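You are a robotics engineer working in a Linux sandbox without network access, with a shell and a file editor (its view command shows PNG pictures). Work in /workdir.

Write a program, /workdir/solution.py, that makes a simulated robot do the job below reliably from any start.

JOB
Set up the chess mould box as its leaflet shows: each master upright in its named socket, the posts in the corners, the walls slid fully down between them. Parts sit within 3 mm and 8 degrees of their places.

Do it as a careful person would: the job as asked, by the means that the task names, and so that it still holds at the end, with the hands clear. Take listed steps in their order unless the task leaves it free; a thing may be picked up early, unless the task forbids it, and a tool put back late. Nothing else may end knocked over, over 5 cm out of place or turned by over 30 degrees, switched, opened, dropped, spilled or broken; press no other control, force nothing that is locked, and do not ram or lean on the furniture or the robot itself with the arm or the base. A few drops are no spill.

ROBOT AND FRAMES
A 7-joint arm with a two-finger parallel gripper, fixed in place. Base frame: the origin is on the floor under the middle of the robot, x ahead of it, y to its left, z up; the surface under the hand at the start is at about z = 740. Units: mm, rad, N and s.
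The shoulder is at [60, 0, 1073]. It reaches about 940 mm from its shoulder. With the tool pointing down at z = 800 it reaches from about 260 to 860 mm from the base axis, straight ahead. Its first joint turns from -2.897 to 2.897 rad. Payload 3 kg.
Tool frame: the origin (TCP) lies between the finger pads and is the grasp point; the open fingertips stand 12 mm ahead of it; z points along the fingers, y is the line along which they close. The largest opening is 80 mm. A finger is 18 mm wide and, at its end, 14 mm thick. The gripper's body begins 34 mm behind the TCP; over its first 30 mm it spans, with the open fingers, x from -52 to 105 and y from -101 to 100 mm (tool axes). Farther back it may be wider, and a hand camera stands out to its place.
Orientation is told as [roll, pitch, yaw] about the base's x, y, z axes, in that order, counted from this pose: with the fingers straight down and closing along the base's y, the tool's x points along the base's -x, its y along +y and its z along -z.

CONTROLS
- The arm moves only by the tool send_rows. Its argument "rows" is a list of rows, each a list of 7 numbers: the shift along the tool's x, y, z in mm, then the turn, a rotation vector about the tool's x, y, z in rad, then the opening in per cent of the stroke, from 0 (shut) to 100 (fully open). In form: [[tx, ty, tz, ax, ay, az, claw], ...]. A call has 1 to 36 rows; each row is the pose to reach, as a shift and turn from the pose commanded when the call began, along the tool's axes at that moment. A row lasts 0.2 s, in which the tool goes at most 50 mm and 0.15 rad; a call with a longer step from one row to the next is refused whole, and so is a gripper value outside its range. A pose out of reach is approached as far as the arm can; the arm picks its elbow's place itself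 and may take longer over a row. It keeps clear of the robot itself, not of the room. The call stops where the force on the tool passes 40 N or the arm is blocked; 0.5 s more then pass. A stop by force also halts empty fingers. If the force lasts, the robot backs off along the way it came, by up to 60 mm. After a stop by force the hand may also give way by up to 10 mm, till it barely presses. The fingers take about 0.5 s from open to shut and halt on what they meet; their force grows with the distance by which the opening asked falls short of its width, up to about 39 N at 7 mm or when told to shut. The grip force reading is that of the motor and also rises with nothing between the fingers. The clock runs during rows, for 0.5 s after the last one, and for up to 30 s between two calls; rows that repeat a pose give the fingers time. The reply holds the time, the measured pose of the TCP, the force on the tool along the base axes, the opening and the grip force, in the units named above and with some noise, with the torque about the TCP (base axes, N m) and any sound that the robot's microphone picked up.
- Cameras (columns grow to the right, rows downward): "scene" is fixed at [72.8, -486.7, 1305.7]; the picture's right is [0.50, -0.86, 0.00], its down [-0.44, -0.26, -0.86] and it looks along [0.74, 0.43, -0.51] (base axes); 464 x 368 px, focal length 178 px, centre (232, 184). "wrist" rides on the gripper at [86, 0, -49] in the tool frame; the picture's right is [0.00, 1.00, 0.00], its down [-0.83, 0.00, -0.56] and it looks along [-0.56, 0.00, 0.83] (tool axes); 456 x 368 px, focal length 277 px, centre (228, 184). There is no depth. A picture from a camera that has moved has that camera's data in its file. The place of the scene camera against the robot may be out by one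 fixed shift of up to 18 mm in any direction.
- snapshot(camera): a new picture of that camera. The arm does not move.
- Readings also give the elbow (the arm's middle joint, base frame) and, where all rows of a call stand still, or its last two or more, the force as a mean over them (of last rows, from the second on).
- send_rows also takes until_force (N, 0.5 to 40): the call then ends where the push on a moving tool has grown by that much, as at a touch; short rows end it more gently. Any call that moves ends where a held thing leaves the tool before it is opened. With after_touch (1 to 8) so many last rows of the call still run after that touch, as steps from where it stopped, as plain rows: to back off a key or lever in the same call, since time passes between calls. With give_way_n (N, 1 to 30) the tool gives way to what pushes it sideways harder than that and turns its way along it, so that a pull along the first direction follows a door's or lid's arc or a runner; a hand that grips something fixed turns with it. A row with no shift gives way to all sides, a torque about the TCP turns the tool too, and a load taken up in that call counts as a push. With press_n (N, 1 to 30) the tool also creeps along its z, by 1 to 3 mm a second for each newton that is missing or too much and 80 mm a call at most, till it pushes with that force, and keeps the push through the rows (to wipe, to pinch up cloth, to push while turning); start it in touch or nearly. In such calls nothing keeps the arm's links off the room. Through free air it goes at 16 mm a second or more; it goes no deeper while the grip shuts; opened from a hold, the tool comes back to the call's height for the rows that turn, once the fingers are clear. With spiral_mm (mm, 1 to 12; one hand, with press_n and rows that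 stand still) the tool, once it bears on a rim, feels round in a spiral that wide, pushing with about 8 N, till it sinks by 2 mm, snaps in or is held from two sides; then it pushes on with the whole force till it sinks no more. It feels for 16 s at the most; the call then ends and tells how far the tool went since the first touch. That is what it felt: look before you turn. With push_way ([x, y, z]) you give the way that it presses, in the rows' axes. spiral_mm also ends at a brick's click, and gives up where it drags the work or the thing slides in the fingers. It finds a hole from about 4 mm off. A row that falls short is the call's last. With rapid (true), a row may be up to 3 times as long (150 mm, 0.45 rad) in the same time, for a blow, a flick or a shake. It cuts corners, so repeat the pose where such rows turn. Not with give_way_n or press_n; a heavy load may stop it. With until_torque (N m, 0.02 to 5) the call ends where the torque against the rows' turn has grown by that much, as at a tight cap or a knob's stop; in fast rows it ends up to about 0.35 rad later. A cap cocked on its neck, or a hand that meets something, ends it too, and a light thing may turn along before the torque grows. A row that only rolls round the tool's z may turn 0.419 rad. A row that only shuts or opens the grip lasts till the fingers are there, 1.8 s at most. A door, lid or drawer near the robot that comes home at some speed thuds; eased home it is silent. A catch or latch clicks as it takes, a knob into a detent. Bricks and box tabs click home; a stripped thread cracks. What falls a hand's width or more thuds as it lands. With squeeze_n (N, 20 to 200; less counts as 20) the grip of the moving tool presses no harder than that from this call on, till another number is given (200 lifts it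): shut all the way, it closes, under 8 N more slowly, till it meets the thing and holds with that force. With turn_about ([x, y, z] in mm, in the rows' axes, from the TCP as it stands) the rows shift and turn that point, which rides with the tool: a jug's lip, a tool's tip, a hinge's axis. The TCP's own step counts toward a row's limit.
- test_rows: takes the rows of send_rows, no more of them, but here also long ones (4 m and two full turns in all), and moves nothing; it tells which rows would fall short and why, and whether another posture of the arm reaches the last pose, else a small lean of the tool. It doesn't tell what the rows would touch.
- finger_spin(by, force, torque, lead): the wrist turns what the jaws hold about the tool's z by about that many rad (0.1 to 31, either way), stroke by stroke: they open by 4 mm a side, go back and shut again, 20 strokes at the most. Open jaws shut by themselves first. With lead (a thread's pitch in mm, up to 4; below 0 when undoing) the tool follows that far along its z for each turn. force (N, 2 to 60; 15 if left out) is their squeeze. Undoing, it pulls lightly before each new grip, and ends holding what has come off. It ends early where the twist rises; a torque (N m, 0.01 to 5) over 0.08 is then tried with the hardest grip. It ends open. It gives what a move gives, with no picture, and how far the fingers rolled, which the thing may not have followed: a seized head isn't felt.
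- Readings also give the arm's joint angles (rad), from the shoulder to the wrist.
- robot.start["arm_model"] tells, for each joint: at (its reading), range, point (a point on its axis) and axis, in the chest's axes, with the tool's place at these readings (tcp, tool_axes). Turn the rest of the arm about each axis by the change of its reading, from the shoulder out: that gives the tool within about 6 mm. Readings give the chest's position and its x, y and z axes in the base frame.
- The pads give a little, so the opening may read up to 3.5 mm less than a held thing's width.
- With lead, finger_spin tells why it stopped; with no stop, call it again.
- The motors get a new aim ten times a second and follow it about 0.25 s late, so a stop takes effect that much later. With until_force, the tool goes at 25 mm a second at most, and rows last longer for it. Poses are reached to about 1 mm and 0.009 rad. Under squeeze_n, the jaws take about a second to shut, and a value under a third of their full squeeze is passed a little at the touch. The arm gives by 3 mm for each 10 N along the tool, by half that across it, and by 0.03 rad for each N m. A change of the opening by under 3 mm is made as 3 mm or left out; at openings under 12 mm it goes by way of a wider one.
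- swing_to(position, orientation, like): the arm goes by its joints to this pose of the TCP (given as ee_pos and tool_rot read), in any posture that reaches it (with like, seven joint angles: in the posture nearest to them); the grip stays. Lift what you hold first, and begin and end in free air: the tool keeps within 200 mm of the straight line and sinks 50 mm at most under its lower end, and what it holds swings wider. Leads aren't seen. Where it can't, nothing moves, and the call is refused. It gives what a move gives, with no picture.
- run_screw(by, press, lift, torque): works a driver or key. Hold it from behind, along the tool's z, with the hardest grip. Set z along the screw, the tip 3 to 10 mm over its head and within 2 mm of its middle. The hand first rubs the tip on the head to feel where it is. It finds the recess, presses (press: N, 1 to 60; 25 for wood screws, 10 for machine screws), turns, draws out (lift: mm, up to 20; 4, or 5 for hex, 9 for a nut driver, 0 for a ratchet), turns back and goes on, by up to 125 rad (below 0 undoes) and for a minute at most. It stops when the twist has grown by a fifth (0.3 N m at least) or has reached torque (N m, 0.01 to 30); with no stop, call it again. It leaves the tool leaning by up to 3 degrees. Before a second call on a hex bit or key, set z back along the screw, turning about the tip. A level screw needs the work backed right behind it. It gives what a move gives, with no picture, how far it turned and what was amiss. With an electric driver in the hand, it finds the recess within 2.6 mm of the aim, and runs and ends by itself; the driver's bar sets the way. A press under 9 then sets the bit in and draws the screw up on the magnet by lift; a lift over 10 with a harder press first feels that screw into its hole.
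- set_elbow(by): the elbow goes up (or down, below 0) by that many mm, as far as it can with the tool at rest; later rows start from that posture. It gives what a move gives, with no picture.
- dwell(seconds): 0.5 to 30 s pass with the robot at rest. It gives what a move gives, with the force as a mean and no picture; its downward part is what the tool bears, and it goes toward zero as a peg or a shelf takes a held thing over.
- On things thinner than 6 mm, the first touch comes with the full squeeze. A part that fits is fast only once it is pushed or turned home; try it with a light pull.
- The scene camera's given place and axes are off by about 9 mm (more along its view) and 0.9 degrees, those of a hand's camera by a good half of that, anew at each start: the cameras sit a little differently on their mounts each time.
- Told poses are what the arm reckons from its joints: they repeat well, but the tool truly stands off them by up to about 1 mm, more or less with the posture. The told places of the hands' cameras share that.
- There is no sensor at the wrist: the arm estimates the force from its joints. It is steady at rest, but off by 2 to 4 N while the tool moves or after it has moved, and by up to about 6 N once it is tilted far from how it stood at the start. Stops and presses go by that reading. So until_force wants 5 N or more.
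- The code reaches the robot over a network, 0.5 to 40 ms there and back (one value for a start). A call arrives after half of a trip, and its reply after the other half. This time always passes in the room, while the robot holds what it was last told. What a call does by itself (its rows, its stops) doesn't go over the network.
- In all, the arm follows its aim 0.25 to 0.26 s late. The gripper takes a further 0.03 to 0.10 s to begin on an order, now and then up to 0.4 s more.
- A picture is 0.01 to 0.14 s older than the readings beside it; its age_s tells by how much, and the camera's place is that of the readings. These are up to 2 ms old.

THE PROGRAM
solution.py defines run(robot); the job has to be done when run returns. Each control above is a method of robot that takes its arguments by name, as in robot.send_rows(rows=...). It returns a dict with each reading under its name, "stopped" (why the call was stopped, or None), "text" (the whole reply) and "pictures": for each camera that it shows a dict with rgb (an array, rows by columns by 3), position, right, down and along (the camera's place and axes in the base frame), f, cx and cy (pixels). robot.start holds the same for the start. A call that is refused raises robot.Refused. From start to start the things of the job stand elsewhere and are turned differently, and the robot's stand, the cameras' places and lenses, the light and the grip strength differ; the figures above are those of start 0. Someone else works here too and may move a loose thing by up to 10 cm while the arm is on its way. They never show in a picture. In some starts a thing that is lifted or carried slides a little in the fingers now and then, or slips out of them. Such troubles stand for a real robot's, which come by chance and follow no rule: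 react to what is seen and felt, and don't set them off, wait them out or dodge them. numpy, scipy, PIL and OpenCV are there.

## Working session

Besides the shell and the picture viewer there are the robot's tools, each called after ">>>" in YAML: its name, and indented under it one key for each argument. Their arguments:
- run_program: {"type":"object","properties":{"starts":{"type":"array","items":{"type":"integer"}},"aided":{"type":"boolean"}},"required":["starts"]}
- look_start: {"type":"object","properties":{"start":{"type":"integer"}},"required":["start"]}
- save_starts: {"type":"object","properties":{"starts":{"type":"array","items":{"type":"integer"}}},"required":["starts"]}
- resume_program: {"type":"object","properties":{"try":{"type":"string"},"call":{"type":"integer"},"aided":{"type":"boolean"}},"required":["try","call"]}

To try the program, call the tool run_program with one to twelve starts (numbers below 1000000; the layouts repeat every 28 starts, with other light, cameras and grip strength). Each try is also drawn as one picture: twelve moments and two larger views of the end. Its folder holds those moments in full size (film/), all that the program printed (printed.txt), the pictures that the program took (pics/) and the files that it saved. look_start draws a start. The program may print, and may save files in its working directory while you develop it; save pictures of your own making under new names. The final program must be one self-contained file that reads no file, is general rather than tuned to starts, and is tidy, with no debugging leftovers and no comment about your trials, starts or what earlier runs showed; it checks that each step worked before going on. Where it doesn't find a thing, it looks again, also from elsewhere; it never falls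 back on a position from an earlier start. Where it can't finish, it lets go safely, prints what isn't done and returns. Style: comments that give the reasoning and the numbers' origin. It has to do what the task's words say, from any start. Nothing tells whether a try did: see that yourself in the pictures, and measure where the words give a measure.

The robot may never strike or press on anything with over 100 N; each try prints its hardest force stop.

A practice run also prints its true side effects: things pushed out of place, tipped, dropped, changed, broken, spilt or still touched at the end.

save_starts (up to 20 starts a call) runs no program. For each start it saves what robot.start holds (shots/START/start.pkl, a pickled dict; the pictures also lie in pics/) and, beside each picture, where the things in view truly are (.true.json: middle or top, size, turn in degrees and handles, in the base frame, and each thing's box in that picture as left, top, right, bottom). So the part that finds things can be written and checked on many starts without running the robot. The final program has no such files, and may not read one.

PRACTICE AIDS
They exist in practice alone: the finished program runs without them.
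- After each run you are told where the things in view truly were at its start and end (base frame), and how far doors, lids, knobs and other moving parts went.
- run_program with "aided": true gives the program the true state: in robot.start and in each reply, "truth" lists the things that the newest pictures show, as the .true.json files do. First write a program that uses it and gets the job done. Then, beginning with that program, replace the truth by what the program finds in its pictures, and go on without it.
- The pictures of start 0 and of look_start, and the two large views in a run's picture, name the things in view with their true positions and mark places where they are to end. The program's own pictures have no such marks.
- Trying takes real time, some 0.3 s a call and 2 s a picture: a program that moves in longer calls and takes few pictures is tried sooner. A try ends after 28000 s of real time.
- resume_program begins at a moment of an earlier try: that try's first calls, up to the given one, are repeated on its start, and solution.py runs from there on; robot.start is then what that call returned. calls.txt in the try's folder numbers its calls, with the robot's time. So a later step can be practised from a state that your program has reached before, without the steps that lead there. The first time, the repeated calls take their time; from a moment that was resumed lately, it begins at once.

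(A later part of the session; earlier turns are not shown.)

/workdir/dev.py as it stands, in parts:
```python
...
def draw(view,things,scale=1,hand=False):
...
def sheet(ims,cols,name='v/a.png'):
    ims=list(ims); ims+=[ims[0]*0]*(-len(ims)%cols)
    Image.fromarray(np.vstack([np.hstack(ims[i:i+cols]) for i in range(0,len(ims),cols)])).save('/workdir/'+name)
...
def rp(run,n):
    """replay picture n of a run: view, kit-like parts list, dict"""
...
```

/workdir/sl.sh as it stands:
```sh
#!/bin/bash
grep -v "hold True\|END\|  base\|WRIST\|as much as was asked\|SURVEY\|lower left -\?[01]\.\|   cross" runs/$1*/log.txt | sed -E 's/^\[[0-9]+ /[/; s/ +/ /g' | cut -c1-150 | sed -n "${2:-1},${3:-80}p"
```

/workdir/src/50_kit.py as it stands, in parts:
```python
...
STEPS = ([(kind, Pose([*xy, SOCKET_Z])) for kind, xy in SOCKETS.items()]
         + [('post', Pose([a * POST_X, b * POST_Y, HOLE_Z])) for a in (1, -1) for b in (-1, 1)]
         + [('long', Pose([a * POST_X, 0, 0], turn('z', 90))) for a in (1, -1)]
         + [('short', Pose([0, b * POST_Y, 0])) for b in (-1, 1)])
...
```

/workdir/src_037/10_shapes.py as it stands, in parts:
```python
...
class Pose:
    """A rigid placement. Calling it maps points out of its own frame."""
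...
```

>>> run_program:
  starts: [121,122,125,130,131,132,133,134]
  aided: true

```text
start 121: the program ran to its end; ended at 823 s after 547 calls; force stops 0; side effects: none; picture: runs/042_start121/film.png
truly, at the start (base frame, mm): blue bishop master middle [474.0, 530.0, 775.0], turned -45.0 degrees; white king master middle [428.0, 576.0, 782.0], turned -45.0 degrees; red queen master middle [520.0, 484.0, 779.0], turned -45.0 degrees; green rook master middle [421.0, 477.0, 771.0], turned -45.0 degrees; grey pawn master middle [467.0, 431.0, 768.0], turned -45.0 degrees; yellow knight master middle [353.0, 527.0, 774.0], turned -71.0 degrees; slotted corner post middle [587.0, 537.0, 793.0], turned -45.0 degrees; slotted corner post middle [548.0, 576.0, 793.0], turned -45.0 degrees; slotted corner post middle [509.0, 615.0, 793.0], turned -45.0 degrees; slotted corner post middle [470.0, 654.0, 793.0], turned -45.0 degrees; long mould wall middle [863.0, 141.0, 788.0], turned 45.0 degrees; long mould wall middle [824.0, 180.0, 788.0], turned 45.0 degrees; short mould wall middle [785.0, 219.0, 788.0], turned 45.0 degrees; short mould wall middle [746.0, 258.0, 788.0], turned 45.0 degrees
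truly, at the end (base frame, mm): blue bishop master middle [617.0, 420.0, 786.0], turned -43.0 degrees; white king master middle [649.0, 387.0, 793.0], turned -44.0 degrees; red queen master middle [682.0, 355.0, 790.0], turned -44.0 degrees; green rook master middle [586.0, 388.0, 782.0], turned -47.0 degrees; grey pawn master middle [618.0, 356.0, 779.0], turned -41.0 degrees; yellow knight master middle [651.0, 323.0, 785.0], turned -45.0 degrees; slotted corner post middle [731.0, 352.0, 797.0], turned -135.0 degrees; slotted corner post middle [614.0, 468.0, 797.0], turned 45.0 degrees; slotted corner post middle [651.0, 273.0, 797.0], turned 45.0 degrees; slotted corner post middle [535.0, 389.0, 797.0], turned -45.0 degrees; long mould wall middle [593.0, 331.0, 804.0], turned -45.0 degrees; long mould wall middle [673.0, 411.0, 804.0], turned -45.0 degrees; short mould wall middle [574.0, 429.0, 804.0], turned 45.0 degrees; short mould wall middle [691.0, 313.0, 804.0], turned 45.0 degrees; mould base middle [633.0, 371.0, 757.0], turned -45.0 degrees; chess mould parts board middle [651.0, 389.0, 750.0], turned -45.0 degrees

start 122: the program ran to its end; ended at 796 s after 548 calls; force stops 0; side effects: none; picture: runs/042_start122/film.png
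truly, at the start (base frame, mm): blue bishop master middle [509.0, 495.0, 775.0], turned -45.0 degrees; white king master middle [463.0, 541.0, 782.0], turned -45.0 degrees; red queen master middle [555.0, 449.0, 779.0], turned -45.0 degrees; green rook master middle [456.0, 442.0, 771.0], turned -45.0 degrees; grey pawn master middle [502.0, 396.0, 768.0], turned -45.0 degrees; yellow knight master middle [410.0, 488.0, 774.0], turned -45.0 degrees; slotted corner post middle [622.0, 502.0, 793.0], turned -45.0 degrees; slotted corner post middle [583.0, 541.0, 793.0], turned -45.0 degrees; slotted corner post middle [544.0, 580.0, 793.0], turned -45.0 degrees; slotted corner post middle [506.0, 619.0, 793.0], turned -45.0 degrees; long mould wall middle [898.0, 106.0, 788.0], turned 45.0 degrees; long mould wall middle [859.0, 145.0, 788.0], turned 45.0 degrees; short mould wall middle [820.0, 184.0, 788.0], turned 45.0 degrees; short mould wall middle [781.0, 223.0, 788.0], turned 45.0 degrees; mould base middle [668.0, 336.0, 757.0], turned -45.0 degrees; chess mould parts board middle [686.0, 354.0, 750.0], turned -45.0 degrees
truly, at the end (base frame, mm): blue bishop master middle [651.0, 385.0, 786.0], turned -56.0 degrees; white king master middle [684.0, 352.0, 793.0], turned -45.0 degrees; red queen master middle [716.0, 320.0, 790.0], turned -47.0 degrees; green rook master middle [620.0, 354.0, 782.0], turned -45.0 degrees; grey pawn master middle [653.0, 321.0, 779.0], turned -43.0 degrees; yellow knight master middle [685.0, 289.0, 785.0], turned -45.0 degrees; slotted corner post middle [766.0, 317.0, 797.0], turned -135.0 degrees; slotted corner post middle [650.0, 434.0, 797.0], turned -135.0 degrees; slotted corner post middle [686.0, 239.0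, 797.0], turned -135.0 degrees; slotted corner post middle [570.0, 354.0, 797.0], turned -45.0 degrees; long mould wall middle [628.0, 297.0, 804.0], turned -45.0 degrees; long mould wall middle [708.0, 376.0, 804.0], turned -45.0 degrees; short mould wall middle [611.0, 395.0, 804.0], turned 44.0 degrees; short mould wall middle [726.0, 278.0, 804.0], turned 44.0 degrees; mould base middle [668.0, 336.0, 757.0], turned -45.0 degrees; chess mould parts board middle [686.0, 354.0, 750.0], turned -45.0 degrees

start 125: the program ran to its end; ended at 1102 s after 714 calls; force stops 0; side effects: none; picture: runs/042_start125/film.png
truly, at the start (base frame, mm): blue bishop master middle [544.0, 460.0, 775.0], turned -45.0 degrees; white king master middle [499.0, 506.0, 782.0], turned -45.0 degrees; red queen master middle [590.0, 414.0, 779.0], turned -45.0 degrees; green rook master middle [491.0, 407.0, 771.0], turned -45.0 degrees; grey pawn master middle [537.0, 361.0, 768.0], turned -45.0 degrees; yellow knight master middle [446.0, 428.0, 774.0], turned -47.0 degrees; slotted corner post middle [658.0, 467.0, 793.0], turned -45.0 degrees; slotted corner post middle [619.0, 506.0, 793.0], turned -45.0 degrees; slotted corner post middle [580.0, 544.0, 793.0], turned -45.0 degrees; slotted corner post middle [541.0, 583.0, 793.0], turned -45.0 degrees; long mould wall middle [933.0, 71.0, 788.0], turned 45.0 degrees; long mould wall middle [894.0, 110.0, 788.0], turned 45.0 degrees; short mould wall middle [856.0, 148.0, 788.0], turned 45.0 degrees; short mould wall middle [817.0, 187.0, 788.0], turned 45.0 degrees
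truly, at the end (base frame, mm): blue bishop master middle [687.0, 349.0, 786.0], turned -38.0 degrees; white king master middle [720.0, 317.0, 793.0], turned -45.0 degrees; red queen master middle [752.0, 285.0, 790.0], turned -45.0 degrees; green rook master middle [656.0, 319.0, 782.0], turned -42.0 degrees; grey pawn master middle [688.0, 287.0, 779.0], turned -48.0 degrees; yellow knight master middle [721.0, 254.0, 785.0], turned -45.0 degrees; slotted corner post middle [801.0, 283.0, 797.0], turned -135.0 degrees; slotted corner post middle [685.0, 399.0, 797.0], turned 45.0 degrees; slotted corner post middle [721.0, 204.0, 797.0], turned 45.0 degrees; slotted corner post middle [605.0, 320.0, 797.0], turned -45.0 degrees; long mould wall middle [663.0, 262.0, 804.0], turned -45.0 degrees; long mould wall middle [742.0, 342.0, 804.0], turned -45.0 degrees; short mould wall middle [645.0, 360.0, 804.0], turned -135.0 degrees; short mould wall middle [761.0, 243.0, 804.0], turned 45.0 degrees; mould base middle [703.0, 301.0, 757.0], turned -45.0 degrees; chess mould parts board middle [721.0, 318.0, 750.0], turned -45.0 degrees

start 130: the program ran to its end; ended at 853 s after 560 calls; force stops 0; side effects: none; picture: runs/042_start130/film.png
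truly, at the start (base frame, mm): blue bishop master middle [403.0, 601.0, 775.0], turned -45.0 degrees; white king master middle [357.0, 647.0, 782.0], turned -45.0 degrees; red queen master middle [449.0, 555.0, 779.0], turned -45.0 degrees; green rook master middle [350.0, 548.0, 771.0], turned -45.0 degrees; grey pawn master middle [382.0, 513.0, 768.0], turned 84.0 degrees; yellow knight master middle [304.0, 594.0, 774.0], turned -45.0 degrees; slotted corner post middle [516.0, 608.0, 793.0], turned -45.0 degrees; slotted corner post middle [477.0, 647.0, 793.0], turned -45.0 degrees; slotted corner post middle [438.0, 686.0, 793.0], turned -45.0 degrees; slotted corner post middle [400.0, 725.0, 793.0], turned -45.0 degrees; long mould wall middle [792.0, 212.0, 788.0], turned 45.0 degrees; long mould wall middle [753.0, 251.0, 788.0], turned 45.0 degrees; short mould wall middle [714.0, 290.0, 788.0], turned 45.0 degrees; short mould wall middle [675.0, 329.0, 788.0], turned 45.0 degrees; mould base middle [562.0, 442.0, 757.0], turned -45.0 degrees; chess mould parts board middle [580.0, 460.0, 750.0], turned -45.0 degrees
truly, at the end (base frame, mm): blue bishop master middle [546.0, 491.0, 786.0], turned -51.0 degrees; white king master middle [579.0, 459.0, 793.0], turned -48.0 degrees; red queen master middle [612.0, 426.0, 790.0], turned -43.0 degrees; green rook master middle [516.0, 460.0, 782.0], turned -44.0 degrees; grey pawn master middle [548.0, 428.0, 779.0], turned 83.0 degrees; yellow knight master middle [580.0, 395.0, 785.0], turned -46.0 degrees; slotted corner post middle [660.0, 424.0, 797.0], turned -135.0 degrees; slotted corner post middle [544.0, 540.0, 797.0], turned -135.0 degrees; slotted corner post middle [581.0, 345.0, 797.0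], turned -135.0 degrees; slotted corner post middle [465.0, 461.0, 797.0], turned -45.0 degrees; long mould wall middle [523.0, 403.0, 804.0], turned -45.0 degrees; long mould wall middle [602.0, 483.0, 804.0], turned -45.0 degrees; short mould wall middle [505.0, 501.0, 804.0], turned 45.0 degrees; short mould wall middle [620.0, 384.0, 804.0], turned 45.0 degrees; mould base middle [563.0, 442.0, 757.0], turned -45.0 degrees; chess mould parts board middle [580.0, 460.0, 750.0], turned -45.0 degrees

start 131: the program ran to its end; ended at 908 s after 591 calls; force stops 0; side effects: none; picture: runs/042_start131/film.png
truly, at the start (base frame, mm): blue bishop master middle [438.0, 566.0, 775.0], turned -45.0 degrees; white king master middle [392.0, 612.0, 782.0], turned -45.0 degrees; red queen master middle [501.0, 525.0, 779.0], turned 140.0 degrees; green rook master middle [367.0, 503.0, 771.0], turned 134.0 degrees; grey pawn master middle [431.0, 467.0, 768.0], turned -45.0 degrees; yellow knight master middle [339.0, 559.0, 774.0], turned -45.0 degrees; slotted corner post middle [552.0, 573.0, 793.0], turned -45.0 degrees; slotted corner post middle [513.0, 612.0, 793.0], turned -45.0 degrees; slotted corner post middle [474.0, 651.0, 793.0], turned -45.0 degrees; slotted corner post middle [435.0, 689.0, 793.0], turned -45.0 degrees; long mould wall middle [827.0, 177.0, 788.0], turned 45.0 degrees; long mould wall middle [788.0, 216.0, 788.0], turned 45.0 degrees; short mould wall middle [750.0, 255.0, 788.0], turned 45.0 degrees; short mould wall middle [711.0, 293.0, 788.0], turned 45.0 degrees; mould base middle [598.0, 407.0, 757.0], turned -45.0 degrees; chess mould parts board middle [615.0, 424.0, 750.0], turned -45.0 degrees
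truly, at the end (base frame, mm): blue bishop master middle [581.0, 456.0, 786.0], turned -43.0 degrees; white king master middle [614.0, 424.0, 793.0], turned -47.0 degrees; red queen master middle [646.0, 391.0, 790.0], turned 138.0 degrees; green rook master middle [550.0, 426.0, 782.0], turned 130.0 degrees; grey pawn master middle [583.0, 393.0, 779.0], turned -40.0 degrees; yellow knight master middle [615.0, 360.0, 785.0], turned -45.0 degrees; slotted corner post middle [695.0, 389.0, 797.0], turned -135.0 degrees; slotted corner post middle [579.0, 505.0, 797.0], turned -135.0 degrees; slotted corner post middle [616.0, 310.0, 797.0], turned -135.0 degrees; slotted corner post middle [500.0, 426.0, 797.0], turned -46.0 degrees; long mould wall middle [558.0, 368.0, 804.0], turned -45.0 degrees; long mould wall middle [637.0, 448.0, 804.0], turned -45.0 degrees; short mould wall middle [540.0, 466.0, 804.0], turned 45.0 degrees; short mould wall middle [656.0, 350.0, 804.0], turned 45.0 degrees; mould base middle [598.0, 407.0, 757.0], turned -45.0 degrees; chess mould parts board middle [615.0, 424.0, 750.0], turned -45.0 degrees

start 132: the program ran to its end; ended at 969 s after 633 calls; force stops 0; side effects: none; picture: runs/042_start132/film.png
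truly, at the start (base frame, mm): blue bishop master middle [660.0, 40.0, 775.0], turned -90.0 degrees; white king master middle [651.0, 107.0, 782.0], turned -104.0 degrees; red queen master middle [660.0, -25.0, 779.0], turned -90.0 degrees; green rook master middle [585.0, 40.0, 771.0], turned -90.0 degrees; grey pawn master middle [575.0, -10.0, 768.0], turned 29.0 degrees; yellow knight master middle [585.0, 105.0, 774.0], turned -90.0 degrees; slotted corner post middle [745.0, -35.0, 793.0], turned -90.0 degrees; slotted corner post middle [745.0, 20.0, 793.0], turned -90.0 degrees; slotted corner post middle [745.0, 75.0, 793.0], turned -90.0 degrees; slotted corner post middle [745.0, 130.0, 793.0], turned -90.0 degrees; long mould wall middle [660.0, -510.0, 788.0], turned 0.0 degrees; long mould wall middle [660.0, -455.0, 788.0], turned 0.0 degrees; short mould wall middle [660.0, -400.0, 788.0], turned 0.0 degrees; short mould wall middle [660.0, -345.0, 788.0], turned 0.0 degrees
truly, at the end (base frame, mm): blue bishop master middle [682.0, -140.0, 786.0], turned -63.0 degrees; white king master middle [683.0, -185.0, 793.0], turned -90.0 degrees; red queen master middle [683.0, -231.0, 790.0], turned -93.0 degrees; green rook master middle [639.0, -140.0, 782.0], turned -86.0 degrees; grey pawn master middle [639.0, -185.0, 779.0], turned 27.0 degrees; yellow knight master middle [639.0, -231.0, 785.0], turned -90.0 degrees; slotted corner post middle [716.0, -267.0, 797.0], turned -180.0 degrees; slotted corner post middle [716.0, -103.0, 797.0], turned 0.0 degrees; slotted corner post middle [604.0, -268.0, 797.0], turned -180.0 degrees; slotted corner post middle [604.0, -103.0, 797.0], turned -90.0 degrees; long mould wall middle [604.0, -185.0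, 804.0], turned -90.0 degrees; long mould wall middle [716.0, -185.0, 804.0], turned -90.0 degrees; short mould wall middle [660.0, -103.0, 804.0], turned 0.0 degrees; short mould wall middle [660.0, -268.0, 804.0], turned 0.0 degrees; mould base middle [660.0, -186.0, 757.0], turned -90.0 degrees; chess mould parts board middle [685.0, -185.0, 750.0], turned -90.0 degrees

start 133: the program ran to its end; ended at 886 s after 594 calls; force stops 0; side effects: none; picture: runs/042_start133/film.png
truly, at the start (base frame, mm): blue bishop master middle [660.0, 140.0, 775.0], turned -90.0 degrees; white king master middle [671.0, 191.0, 782.0], turned -31.0 degrees; red queen master middle [660.0, 75.0, 779.0], turned -90.0 degrees; green rook master middle [585.0, 140.0, 771.0], turned -90.0 degrees; grey pawn master middle [594.0, 59.0, 768.0], turned 61.0 degrees; yellow knight master middle [601.0, 193.0, 774.0], turned 43.0 degrees; slotted corner post middle [745.0, 65.0, 793.0], turned -90.0 degrees; slotted corner post middle [745.0, 120.0, 793.0], turned -90.0 degrees; slotted corner post middle [745.0, 175.0, 793.0], turned -90.0 degrees; slotted corner post middle [745.0, 230.0, 793.0], turned -90.0 degrees; long mould wall middle [660.0, -410.0, 788.0], turned 0.0 degrees; long mould wall middle [660.0, -355.0, 788.0], turned 0.0 degrees; short mould wall middle [660.0, -300.0, 788.0], turned 0.0 degrees; short mould wall middle [660.0, -245.0, 788.0], turned 0.0 degrees; mould base middle [660.0, -85.0, 757.0], turned -90.0 degrees; chess mould parts board middle [685.0, -85.0, 750.0], turned -90.0 degrees
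truly, at the end (base frame, mm): blue bishop master middle [684.0, -39.0, 786.0], turned -90.0 degrees; white king master middle [683.0, -85.0, 793.0], turned -90.0 degrees; red queen master middle [683.0, -131.0, 790.0], turned -91.0 degrees; green rook master middle [640.0, -39.0, 782.0], turned -89.0 degrees; grey pawn master middle [640.0, -86.0, 779.0], turned 57.0 degrees; yellow knight master middle [640.0, -131.0, 785.0], turned -90.0 degrees; slotted corner post middle [717.0, -167.0, 797.0], turned 0.0 degrees; slotted corner post middle [717.0, -3.0, 797.0], turned 0.0 degrees; slotted corner post middle [604.0, -167.0, 797.0], turned 0.0 degrees; slotted corner post middle [605.0, -3.0, 797.0], turned -90.0 degrees; long mould wall middle [605.0, -85.0, 804.0], turned -90.0 degrees; long mould wall middle [717.0, -84.0, 804.0], turned -90.0 degrees; short mould wall middle [661.0, -3.0, 804.0], turned 0.0 degrees; short mould wall middle [661.0, -167.0, 804.0], turned 0.0 degrees; mould base middle [661.0, -85.0, 757.0], turned -90.0 degrees; chess mould parts board middle [685.0, -85.0, 750.0], turned -90.0 degrees

start 134: the program ran to its end; ended at 821 s after 553 calls; force stops 0; side effects: none; picture: runs/042_start134/film.png
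truly, at the start (base frame, mm): blue bishop master middle [438.0, 566.0, 775.0], turned -45.0 degrees; white king master middle [392.0, 612.0, 782.0], turned -45.0 degrees; red queen master middle [484.0, 520.0, 779.0], turned -45.0 degrees; green rook master middle [364.0, 520.0, 771.0], turned 22.0 degrees; grey pawn master middle [431.0, 467.0, 768.0], turned -45.0 degrees; yellow knight master middle [339.0, 559.0, 774.0], turned -45.0 degrees; slotted corner post middle [552.0, 573.0, 793.0], turned -45.0 degrees; slotted corner post middle [513.0, 612.0, 793.0], turned -45.0 degrees; slotted corner post middle [474.0, 651.0, 793.0], turned -45.0 degrees; slotted corner post middle [435.0, 689.0, 793.0], turned -45.0 degrees; long mould wall middle [827.0, 177.0, 788.0], turned 45.0 degrees; long mould wall middle [788.0, 216.0, 788.0], turned 45.0 degrees; short mould wall middle [750.0, 255.0, 788.0], turned 45.0 degrees; short mould wall middle [711.0, 293.0, 788.0], turned 45.0 degrees
truly, at the end (base frame, mm): blue bishop master middle [582.0, 455.0, 786.0], turned -44.0 degrees; white king master middle [614.0, 422.0, 793.0], turned -45.0 degrees; red queen master middle [646.0, 390.0, 790.0], turned -47.0 degrees; green rook master middle [550.0, 424.0, 782.0], turned 21.0 degrees; grey pawn master middle [583.0, 391.0, 779.0], turned -41.0 degrees; yellow knight master middle [616.0, 359.0, 785.0], turned -44.0 degrees; slotted corner post middle [695.0, 388.0, 797.0], turned -135.0 degrees; slotted corner post middle [580.0, 504.0, 797.0], turned 46.0 degrees; slotted corner post middle [616.0, 309.0, 797.0], turned -135.0 degrees; slotted corner post middle [500.0, 425.0, 797.0], turned -45.0 degrees; long mould wall middle [558.0, 367.0, 804.0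], turned -45.0 degrees; long mould wall middle [637.0, 447.0, 804.0], turned -45.0 degrees; short mould wall middle [540.0, 465.0, 804.0], turned 45.0 degrees; short mould wall middle [656.0, 349.0, 804.0], turned 45.0 degrees; mould base middle [598.0, 406.0, 757.0], turned -45.0 degrees; chess mould parts board middle [615.0, 424.0, 750.0], turned -45.0 degrees
```

```bash
cd /workdir && cp -r src src_042 && for s in 121 122 125 130 131 132 133 134; do echo == $s; ./sl.sh 042_start$s 1 300 | grep -v "DONE True\|seek\|gripped\|PICK"; done
```

```text
== 121
[c20 p8] felt 765.3 seen 765.4
[c20 p8] calibrated True [632.7 371.4 765.3] y45.1 t0.0 [ -2. 2.8 -17.7]
[c547 p202] the mould box is set up
[c547 p202] real 1064 s, cpu 41 s
== 122
[c20 p8] felt 765.0 seen 761.6
[c20 p8] calibrated True [669.6 335.4 765. ] y44.8 t0.1 [ 3.3 -5.5 7.5]
[c317 p116] lower left 11.2
[c318 p116] stop: stopped in row 10: it sank and bears again, or is held from two sides; the [0.6, 0.0, 0.2] 20.1
[c548 p204] the mould box is set up
[c548 p204] real 1069 s, cpu 41 s
== 125
[c20 p8] felt 765.4 seen 766.2
[c20 p8] calibrated True [702.2 301.6 765.4] y45.2 t0.0 [ 4.3 0.3 -2.2]
[c93 p37] DONE False king q0.93 d[0.4 0.2 0. ] (true-est [ 0.1 -2.1 -1.2] y-4 t0)
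[c139 p53] lower left 4.4
[c570 p209] the short is not in its place; looking again
[c621 p228] the short is not in its place; looking again
[c635 p234] the short is not between the fingers; looking again
[c649 p240] the short is not between the fingers; looking again
[c666 p247] the short is not between the fingers; looking again
[c681 p253] the short is not between the fingers; looking again
[c698 p260] the short is not between the fingers; looking again
[c714 p267] the mould box is set up
[c714 p267] real 1398 s, cpu 66 s
== 130
[c20 p8] felt 765.1 seen 764.5
[c20 p8] calibrated True [561. 442.5 765.1] y45.0 t0.1 [0.8 3.3 1.7]
[c230 p85] lower left 10.5
[c231 p85] stop: stopped in row 30: it sank and bears again, or is held from two sides; the [-0.6, -0.6, 0.0] 20.1
[c330 p120] lower left 10.8
[c560 p206] the mould box is set up
[c560 p206] real 1167 s, cpu 42 s
== 131
[c20 p8] felt 765.1 seen 764.3
[c20 p8] calibrated True [597.2 406.9 765.1] y45.0 t0.1 [3.2 0.8 6.1]
[c170 p62] lower left 5.9
[c321 p118] lower left 11.1
[c334 p123] the long is not between the fingers; looking again
[c348 p129] the long is not between the fingers; looking again
[c437 p164] the long is not between the fingers; looking again
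[c591 p222] the mould box is set up
[c591 p222] real 1185 s, cpu 46 s
== 132
[c20 p8] felt 765.8 seen 764.9
[c20 p8] calibrated True [ 661.1 -185.5 765.8] y-0.0 t0.1 [ 3.8 -0.6 4.3]
[c94 p37] DONE False king q0.88 d[0.4 0.1 0. ] (true-est [-1.1 0.5 -1.6] y-177 t0)
[c118 p45] DONE False king q0.92 d[ 0.4 -0.3 0. ] (true-est [-1. 0.1 -1.6] y176 t0)
[c132 p49] lower left 4.3
[c133 p49] stop: stopped in row 30: it sank and bears again, or is held from two sides; the [-0.5, 0.5, -1.3] 19.6
[c143 p54] DONE False king q0.88 d[ 0.4 -0.3 0. ] (true-est [-0.6 0.3 -1.6] y4 t0)
[c157 p58] lower left 4.4
[c158 p58] stop: stopped in row 30: it sank and bears again, or is held from two sides; the [-1.5, -0.6, -1.8] 19.3
[c190 p71] lower left 3.7
[c339 p122] lower left 10.6
[c340 p122] stop: stopped in row 30: it sank and bears again, or is held from two sides; the [-0.8, 1.6, -0.1] 20.0
[c633 p233] the mould box is set up
[c633 p233] real 1259 s, cpu 51 s
== 133
[c20 p8] felt 765.5 seen 766.1
[c20 p8] calibrated True [659. -85.4 765.5] y-0.1 t0.1 [-3.4 0.6 13.7]
[c176 p67] lower left 4.1
[c177 p67] stop: stopped in row 30: it sank and bears again, or is held from two sides; the [0.7, -0.4, -0.4] 14.5
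[c198 p74] something was in the way; putting the rook down
[c199 p75] the rook has moved in the fingers
[c199 p75] hold False q0.73 d[-3.9 -0.9 0.5] at [-40. 116. -14.] (true-est [ 2.2 0.5 -1.9] y168 t5)
[c199 p75] SETDOWN [-40.3 115.9 -13.6] y-170.0 t6.2
[c199 p75] catch False
[c199 p75] spot [-36. 152. -16.] y-169.9 t0.0 tool yaw -2 tilt 6
[c269 p99] the post is not between the fingers; looking again
[c315 p117] the post has moved in the fingers
[c315 p117] hold False q0.95 d[-0.5 -0.3 2.9] at [ 53. 233. -13.] (true-est [ 0.6 -0.2 -2.7] y-179 t1)
[c594 p222] the mould box is set up
[c594 p222] real 1168 s, cpu 53 s
== 134
[c20 p8] felt 765.3 seen 765.4
[c20 p8] calibrated True [596.3 407.2 765.3] y45.1 t0.1 [-5.7 -2.4 -5.7]
[c145 p55] lower left 3.4
[c237 p87] the post has moved in the fingers
[c237 p87] hold False q0.93 d[-0.2 2.5 2.4] at [ 61. 167. -13.] (true-est [ 0. -1.7 -3. ] y0 t1)
[c251 p91] lower left 13.9
[c252 p91] stop: stopped in row 12: it sank and bears again, or is held from two sides; the [1.4, -1.2, 2.4] 20.0
[c318 p116] lower left 11.0
[c319 p116] stop: stopped in row 10: it sank and bears again, or is held from two sides; the [1.0, 0.6, 0.7] 20.0
[c493 p182] the short has moved in the fingers
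[c493 p182] hold False q0.72 d[ 0.3 0. -2.1] at [ 2. -214. -8.] (true-est [-1.4 -1.1 0.5] y0 t0)
[c493 p182] SETDOWN [ 1.7 -214.3 -7.9] y-0.1 t0.4
[c494 p182] REGRIP [ 1.5 -214.5 -16. ] y-0.1 t0.0 True
[c500 p185] catch True
[c553 p206] the mould box is set up
[c553 p206] real 1116 s, cpu 43 s
```

View /workdir/runs/042_start132/film.png

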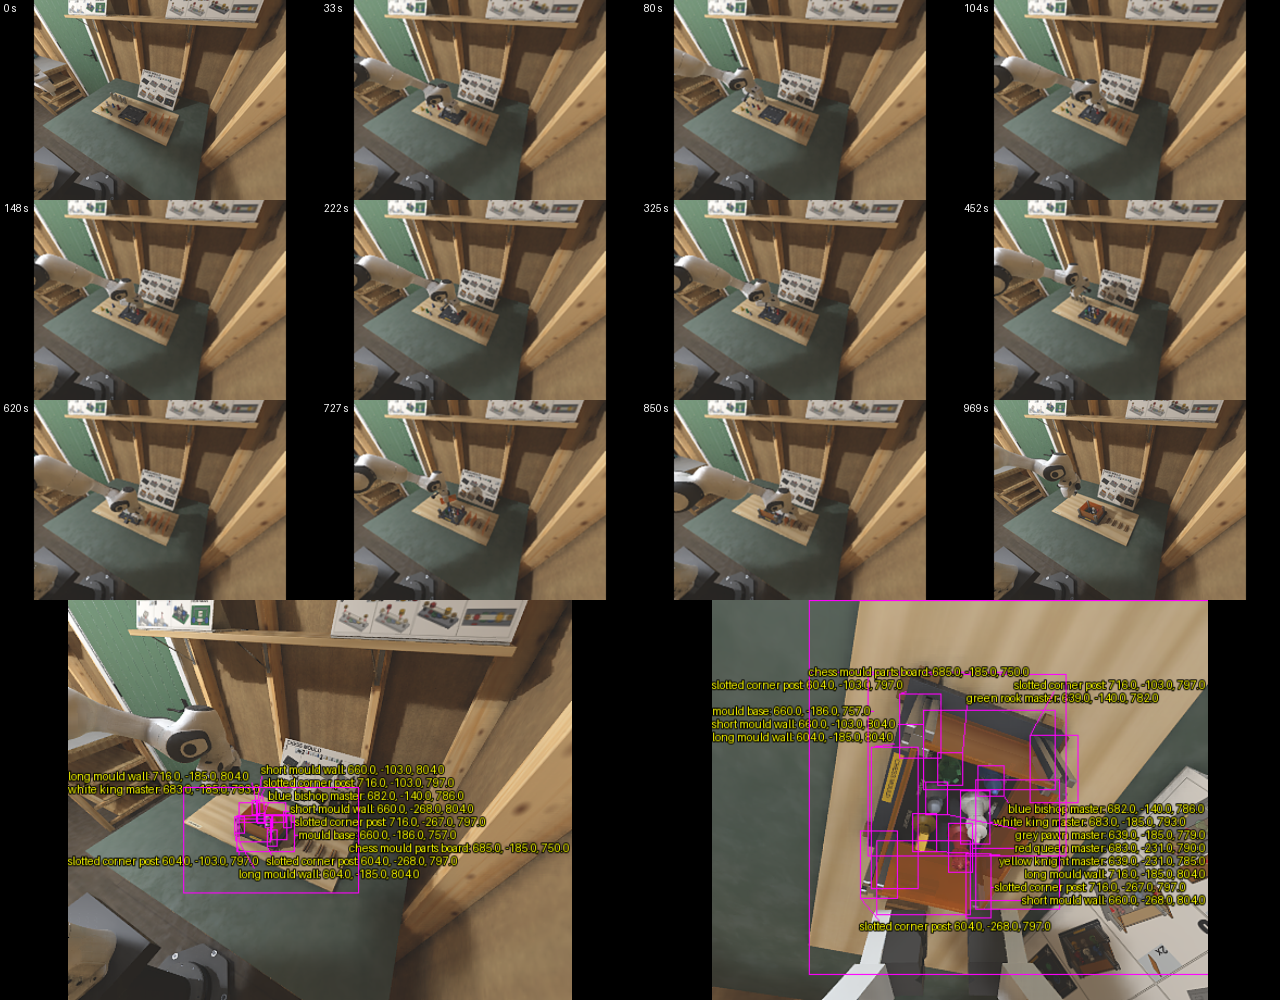

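```bash
cd /workdir && grep -v "hold True\|END\|  base\|WRIST\|as much as was asked" runs/042_start125/log.txt | sed -E 's/^\[[0-9]+ /[/; s/ +/ /g' | cut -c1-170 | awk '/c5[0-9][0-9]|c6[0-9][0-9]|c7[0-9][0-9]/' | head -50; echo; grep -v "END\|WRIST\|as much as was asked" runs/042_start131/log.txt | sed -E 's/^\[[0-9]+ /[/; s/ +/ /g' | cut -c1-170 | awk '/c3[2-6][0-9] |c4[2-5][0-9] /' | head -40; echo; grep -v "hold True\|END\|  base\|WRIST\|as much as was asked" runs/042_start132/log.txt | sed -E 's/^\[[0-9]+ /[/; s/ +/ /g' | cut -c1-170 | grep -i "king\|cross"
```

```text
[c512 p187] lower left -0.0
[c515 p188] DONE True short q0.90 d[-0.1 0.5 -0.3] (true-est [-0.1 -1.8 -0.1] y0 t0)
[c515 p188] PICK short [ 0.2 -215.2 -16. ] y-0.0 t0.1
[c522 p191] gripped 4.7 yaw -0 tilt 10 q0.93 d[ 0.3 0.1 -0. ] (true-est [-1.3 -0.8 -0.2] y0 t0)
[c567 p208] lower left -0.7
[c570 p209] the short is not in its place; looking again
[c573 p210] SURVEY [ -3. 83. 114.]
[c579 p213] seek short [ 4.3 83.3 0. ] y179.9 t0.3 (true-est [-4.6 -1.7 -0.5] y179 t0)
[c579 p213] PICK short [ 4.3 83.3 0. ] y179.9 t0.3
[c587 p216] gripped 4.7 yaw 180 tilt 0 q0.45 d[ 0. -0.3 -0.1] (true-est [-0.6 -0.7 -0.3] y-179 t0)
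[c618 p227] lower left -0.3
[c621 p228] the short is not in its place; looking again
[c624 p229] SURVEY [ -3. 83. 112.]
[c630 p232] seek short [ 4.8 83.1 -1.2] y0.0 t0.4 (true-est [-3.8 -1.6 0.7] y179 t0)
[c630 p232] PICK short [ 4.8 83.1 -1.2] y0.0 t0.4
[c635 p234] the short is not between the fingers; looking again
[c638 p235] SURVEY [-2. 83. 49.]
[c644 p238] seek short [ 4.4 83. -1.2] y0.2 t0.4 (true-est [-3.4 -1.5 0.8] y179 t0)
[c644 p238] PICK short [ 4.4 83. -1.2] y0.2 t0.4
[c649 p240] the short is not between the fingers; looking again
[c652 p241] SURVEY [-1. 83. 49.]
[c658 p244] seek short [ 5. 82.9 -1.1] y0.1 t0.4 (true-est [-3.9 -1.4 0.6] y179 t0)
[c658 p244] PICK short [ 5. 82.9 -1.1] y0.1 t0.4
[c666 p247] the short is not between the fingers; looking again
[c670 p248] SURVEY [ 4. 83. 49.]
[c676 p251] seek short [ 4.3 83. -1.3] y0.0 t0.4 (true-est [-3.3 -1.5 0.8] y179 t0)
[c676 p251] PICK short [ 4.3 83. -1.3] y0.0 t0.4
[c681 p253] the short is not between the fingers; looking again
[c684 p254] SURVEY [-1. 83. 49.]
[c690 p257] seek short [ 4.7 83.1 -1.2] y0.1 t0.3 (true-est [-3.6 -1.4 0.8] y179 t0)
[c690 p257] PICK short [ 4.7 83.1 -1.2] y0.1 t0.3
[c698 p260] the short is not between the fingers; looking again
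[c702 p261] SURVEY [ 4. 83. 49.]
[c708 p264] seek short [ 1.6 83.2 0. ] y-0.1 t0.2 (true-est [-0.5 -1.5 -0.5] y179 t0)
[c708 p264] seek rook [-20.5 46.6 -5. ] y12.3 t0.0 (true-est [ 0.2 -1.5 -0.7] y-9 t0)
[c708 p264] SURVEY [0 0]
[c714 p267] the mould box is set up
[c714 p267] real 1398 s, cpu 66 s

[c321 p118] lower left 11.1
[c323 p119] hold True q0.89 d[ 0. -0. -1.6] at [-55. 83. -13.] (true-est [-0.5 -0.6 0.8] y-90 t1)
[c326 p120] base q0.91 d[ 0.2 -0. 0. ] [0.9 0.6 0. ] y0.0 t0.0
[c326 p120] DONE True post q0.91 d[ 0.6 -0.2 0. ] (true-est [-0.7 -0.4 0.1] y-89 t0)
[c326 p120] PICK long [ 0.6 -271.2 -16. ] y-0.1 t0.9
[c334 p123] the long is not between the fingers; looking again
[c337 p124] base q0.82 d[-0.1 -0.2 0. ] [0.8 0.5 0. ] y-0.0 t0.0
[c337 p124] SURVEY [ -29. -270. 34.]
[c343 p127] seek long [ 0.6 -270.4 -16. ] y179.9 t0.3 (true-est [ 0.3 -0.5 -0.5] y-179 t0)
[c343 p127] PICK long [ 0.6 -270.4 -16. ] y179.9 t0.3
[c348 p129] the long is not between the fingers; looking again
[c351 p130] base q0.85 d[ 0.1 -0.1 0. ] [0.9 0.4 0. ] y-0.0 t0.0
[c351 p130] SURVEY [ -28. -271. 34.]
[c357 p133] seek long [ 0.6 -270.7 -16. ] y179.9 t0.2 (true-est [ 0.2 -0.1 -0.5] y-179 t0)
[c357 p133] PICK long [ 0.6 -270.7 -16. ] y179.9 t0.2
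[c364 p136] gripped 4.9 yaw 0 tilt 0 q0.90 d[ 0.3 -0.5 -0. ] (true-est [-0.8 0.1 -0.5] y-179 t0)
[c366 p137] hold True q0.90 d[ 0.3 -0.5 -0. ] at [ 1. -269. 2.] (true-est [-0.7 -0.6 -0.7] y-179 t0)
[c368 p138] hold True q0.90 d[ 0.3 -0.5 -0. ] at [ -52. -255. 2.] (true-est [-0.4 -0.4 -1.2] y-179 t0)
[c420 p160] hold True q0.90 d[ 0.3 -0.5 -0. ] at [57. -2. 83.] (true-est [ 0.6 -0.1 -0.9] y179 t3)
[c427 p161] hold True q0.90 d[-0.2 -2.7 1.1] at [56. 0. 60.] (true-est [ 0.2 -0.2 -1.5] y-179 t1)
[c429 p161] lower left 0.5
[c432 p162] base q0.68 d[-0.4 0.3 0. ] [0.5 0.7 0. ] y-0.0 t0.0
[c432 p162] DONE True long q0.86 d[ 0.4 0. -0.2] (true-est [0.4 0.2 0. ] y-179 t0)
[c432 p162] PICK long [ 0.6 -325.4 -16. ] y0.1 t0.0
[c437 p164] the long is not between the fingers; looking again
[c440 p165] base q0.78 d[-0.2 -0.3 0. ] [0.2 0.4 0. ] y-0.0 t0.0
[c440 p165] SURVEY [ -29. -325. 34.]
[c444 p167] seek long [ 0.8 -325.9 -16. ] y179.9 t0.8 (true-est [-0.6 0.2 -0.6] y-179 t0)
[c444 p167] PICK long [ 0.8 -325.9 -16. ] y179.9 t0.8
[c451 p170] gripped 4.9 yaw 0 tilt 0 q0.87 d[ 0.1 0.5 -0. ] (true-est [-0.7 -1.6 -0.6] y179 t0)
[c453 p171] hold True q0.87 d[ 0.1 0.5 -0. ] at [ 1. -325. 2.] (true-est [-0.9 -0.3 -0.8] y179 t0)
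[c455 p172] hold True q0.87 d[ 0.1 0.5 -0. ] at [ -31. -295. 2.] (true-est [-0.2 -0.6 -1. ] y179 t0)
[c457 p173] hold True q0.87 d[ 0.1 0.5 -0. ] at [ -63. -264. 2.] (true-est [-1. -0.5 -1. ] y179 t0)
[c459 p174] hold True q0.87 d[ 0.1 0.5 -0. ] at [ -69. -283. 2.] (true-est [-0.7 -0. -1.1] y179 t0)

[c30 p13] seek king [ -8.9 292.4 -16. ] y60.0 t0.0 (true-est [-1.4 0.1 -1.4] y-73 t0)
[c36 p16] cross [ -9.2 292.3 -16. ] y164.0 t0.0 (true-est [-1.1 0.2 -1.4] y-177 t0)
[c59 p24] PICK king [ -9.2 292.3 -16. ] y164.0 t0.0
[c94 p37] cross [23.1 0. -5. ] y-174.0 t0.0 (true-est [-1.1 0.5 -1.6] y176 t0)
[c94 p37] DONE False king q0.88 d[0.4 0.1 0. ] (true-est [-1.1 0.5 -1.6] y-177 t0)
[c94 p37] PICK king [23.1 0. -5. ] y-174.0 t0.0
[c118 p45] cross [23. -0.5 -5. ] y-8.0 t0.0 (true-est [-1. 0.1 -1.6] y4 t0)
[c118 p45] DONE False king q0.92 d[ 0.4 -0.3 0. ] (true-est [-1. 0.1 -1.6] y176 t0)
[c118 p45] PICK king [23. -0.5 -5. ] y-8.0 t0.0
[c143 p54] cross [22.6 -0.8 -5. ] y8.1 t0.0 (true-est [-0.6 0.3 -1.6] y-3 t0)
[c143 p54] DONE False king q0.88 d[ 0.4 -0.3 0. ] (true-est [-0.6 0.3 -1.6] y4 t0)
[c143 p54] PICK king [22.6 -0.8 -5. ] y8.1 t0.0
[c168 p63] cross [22.3 0.8 -5. ] y2.0 t0.0 (true-est [-0.3 0.7 -1.6] y-1 t0)
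[c168 p63] DONE True king q0.90 d[ 0.3 -0. 0. ] (true-est [-0.3 0.7 -1.6] y0 t0)
```

```bash
cd /workdir && cat t12.py; cat dev.py
```

```text
from dev import *
run=sys.argv[1]; ims=[]
for n in map(int,sys.argv[2:]):
    v,parts,d=rp(run,n); F=Pose(*d['frame'])
    print(n,[(t['name'].split()[0][:4],F(t['centre']).round(1).tolist(),t['tilt']) for t in d['truth'] if 'post' in t['name'] or 'base' in t['name'] or 'long' in t['name']])
    th=[(k,p) for i,(k,p) in enumerate(parts) if p and i!=d['held'] and k=='post']
    if d['held'] is not None: th.append((parts[d['held']][0],v.tool*Pose(*d['hold'])))
    ims.append(draw(v,th+[('base',Pose(*d['base']))],1.5))
sheet(ims,2)
import glob,pickle,time,json,sys
for _f in sorted(glob.glob('/workdir/src/[1-8]*.py')): exec(compile(open(_f).read(),_f,'exec'))
from PIL import Image
np.set_printoptions(suppress=True,precision=2,linewidth=170)
STARTS=[1,4,7,13,14,20,24,26]
def ld(s,n): return pickle.load(open(f'/workdir/runs/012_start{s}/{n}.pkl','rb'))
def true_frame(s):
    T=json.load(open(glob.glob(f'/workdir/shots/{s%28}/**/*scene.true.json',recursive=True)[0]))['things']
    ws=[t for t in T if 'wall' in t['name']]; psi=ws[0]['yaw']; O=np.mean([t['centre'] for t in ws],0)+turn('z',psi)@[0,242.5,0]; O[2]=765
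    B=Pose(O,turn('z',psi))
    return B,[(next(k for k in COLOURS if k in t['name']),B.inv()*Pose([*t['centre'][:2],749],turn('z',t['yaw']))) for t in T if any(k in t['name'] for k in COLOURS)]
def draw(view,things,scale=1,hand=False):
    im=cv2.resize(view.rgb.astype(np.uint8),None,fx=scale,fy=scale,interpolation=cv2.INTER_CUBIC)
    for k,p in things:
        X=list(marks(view,k,p))[0]
        for u in (view.project(X)+.5)*scale-.5:
            if abs(u).max()<5000: cv2.circle(im,tuple(np.rint(u).astype(int).tolist()),int(scale>2),(255,0,255),-1)
    if hand:
        for h in view.hand: cv2.polylines(im,[cv2.convexHull(np.rint((view.project(h)+.5)*scale-.5).astype(np.int32))],True,(0,255,255))
    return im[::-1,::-1]
def sheet(ims,cols,name='v/a.png'):
    ims=list(ims); ims+=[ims[0]*0]*(-len(ims)%cols)
    Image.fromarray(np.vstack([np.hstack(ims[i:i+cols]) for i in range(0,len(ims),cols)])).save('/workdir/'+name)
def setup(s):
    B,things=true_frame(s); b,c=[Pose(*p) for p in pickle.load(open('/workdir/cal.pkl','rb'))[s]]; F=(B*b).inv()
    def V(n):
        v=View(ld(s,n)['pictures']['wrist'],F,c,80 if n[0] in 'cmw' and len(n)==2 else 30 if n[:4] in('long','shor') else 44)
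        if 'Palette' in globals() and n!='c2': v.looks_like=pal.sort(v.rgb)
        return v
    if 'Palette' in globals(): pal=Palette(V('c2'),Pose())
    return V,things
def mask(v,pieces):
    m=np.zeros(v.rgb.shape[:2],np.uint8)
    for p in pieces:
        if v.depth(p).min()>5: cv2.fillConvexPoly(m,cv2.convexHull(np.rint(v.project(p)).astype(np.int32)),1)
    return m
def rp(run,n):
    """replay picture n of a run: view, kit-like parts list, dict"""
    d=pickle.load(open(sorted(glob.glob(f'/workdir/runs/{run}*/p{n:03d}.pkl'),key=len)[0],'rb'))
    v=View(d['pic'],Pose(*d['frame']),Pose(*d['corr']),d['opening'],Pose(d.get('mount',MOUNT.p),MOUNT.R))
    if d['grey'] is not None:
        key=tuple(d['grey'])
        if key not in _pals:
            fake=View(d['pic']); fake.rgb=np.ones_like(fake.rgb)*d['grey']; fake.project=lambda p:np.zeros((len(p),2))+50
            _pals[key]=Palette(fake,Pose())
        v.looks_like=_pals[key].sort(v.rgb)
    parts=[(k,p and Pose(*p)) for k,p in d['parts']]
    return v,parts,d
_pals={}
def pcs(parts,but=None): return [p(x) for i,(k,p) in enumerate(parts) if p and i!=but for x in SOLIDS[k]]

def crop(v,things,pt,w=60,h=50,sc=4):
    im=draw(v,things,sc)[::-1,::-1]; u=(v.project(np.array([pt]))[0]*sc).astype(int)
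    im=np.pad(im,((900,900),(900,900),(0,0))); u+=900
    return im[u[1]-h*sc:u[1]+h*sc,u[0]-w*sc:u[0]+w*sc][::-1,::-1]

def state(run,n):
    """an offline Job with the state saved with picture n"""
    class R: start=dict(ee_pos=[400,0,1000],tool_rot=[0,0,0],opening=80,**{'joint angles':[0]*7})
    v,parts,d=rp(run,n); job=Job(R); job.arm.frame=Pose(*d['frame']); job.arm.aim=job.arm.frame.inv()*Pose(*d['aim']); job.arm.opening=d['opening']; job.kit.base=Pose(*d['base'])
    for q,(k,p) in zip(job.kit.parts,parts):
        if p: q.at(p)
    if d['held'] is not None: job.part=job.kit.parts[d['held']]; job.hold=Pose(*d['hold']); job.taken=job.arm.tool.R
    return job
def plan(job,part,goal,o=''):
    arm,kit,kind=job.arm,job.kit,part.kind; g=None; t=time.time()
    for step in range(9):
        g=g or job.grip_for(part,goal)
        if not g:
            rel=Relief(kit.pieces(part),2)
            pl=job.plan_drag(part,rel)
            if not pl: o+=' NODRAG'; break
            shift,tool=pl
            o+=' drag(%.0f,%.0f y%.0f t%.0f)'%(*shift[:2],arm.yaw(tool),180-tool.tilt); p=part.pose.shifted(shift); p=levelled(kind,p) if kind not in SOCKETS else p
            part.at(p.shifted(-Relief(kit.pieces(part),0).clearance(p(SKINS[kind]))*UP)); continue
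        o+=' grip(y%.0f t%.0f%s)'%(arm.yaw(g.tool),180-g.tool.tilt,'' if g.useful else '!')
        if g.useful and stands(kind,part.pose): o+=' OK'; break
        pose=part.pose
        if g.then: pose=righted(kind,pose); g=g._replace(tool=g.then); o+='R'
        if kind in WALLS and pose.R[:,2]@g.tool.R[:,2]>.1: pose=upside_down(kind,pose)
        job.part=part; job.hold=g.tool.inv()*pose; job.taken=g.tool.R; arm.aim=arm.frame.inv()*g.tool; arm.opening=g.width
        try: spot,first=job.leaning_place(goal) if g.width>70 else [job.resting_place(goal)]*2
        except Trouble: o+=' NOSPOT'; break
        r=job.route_to(first.shifted(6*UP)); tool=spot*job.hold.inv()
        o+=' ->(%.0f,%.0f t%.0f tool y%.0f t%.0f zmax%.0f)'%(*spot.p[:2],spot.tilt,arm.yaw(tool),180-tool.tilt,max((q*job.hold)(CORNERS[kind])[:,2].min() for q in r))
        part.at(spot if spot.tilt>30 else stood_up(spot)); g=job.next_grip(kind,part.pose,tool,goal,Relief(kit.pieces(part),2)) if on_faces(kind,spot,tool) else None
    return o+' %.0fs'%(time.time()-t)
```

```bash
cd /workdir && cat > t20.py <<'E'
from dev import *
ims=[]
for run,n,idx in [('042_start125',209,13),('042_start125',211,13),('042_start125',212,13),('042_start125',213,13),('042_start131',123,None),('042_start131',164,None)]:
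    v,parts,d=rp(run,n)
    if idx: th=[('short',Pose(*d['base'])*STEPS[13][1])]
    else: th=[(k,p) for k,p in parts if k=='long' and p and p.p[1]<-200]
    ims.append(draw(v,th,1))
sheet(ims,3)
E
python3 t20.py
```

```text
(no output)
```

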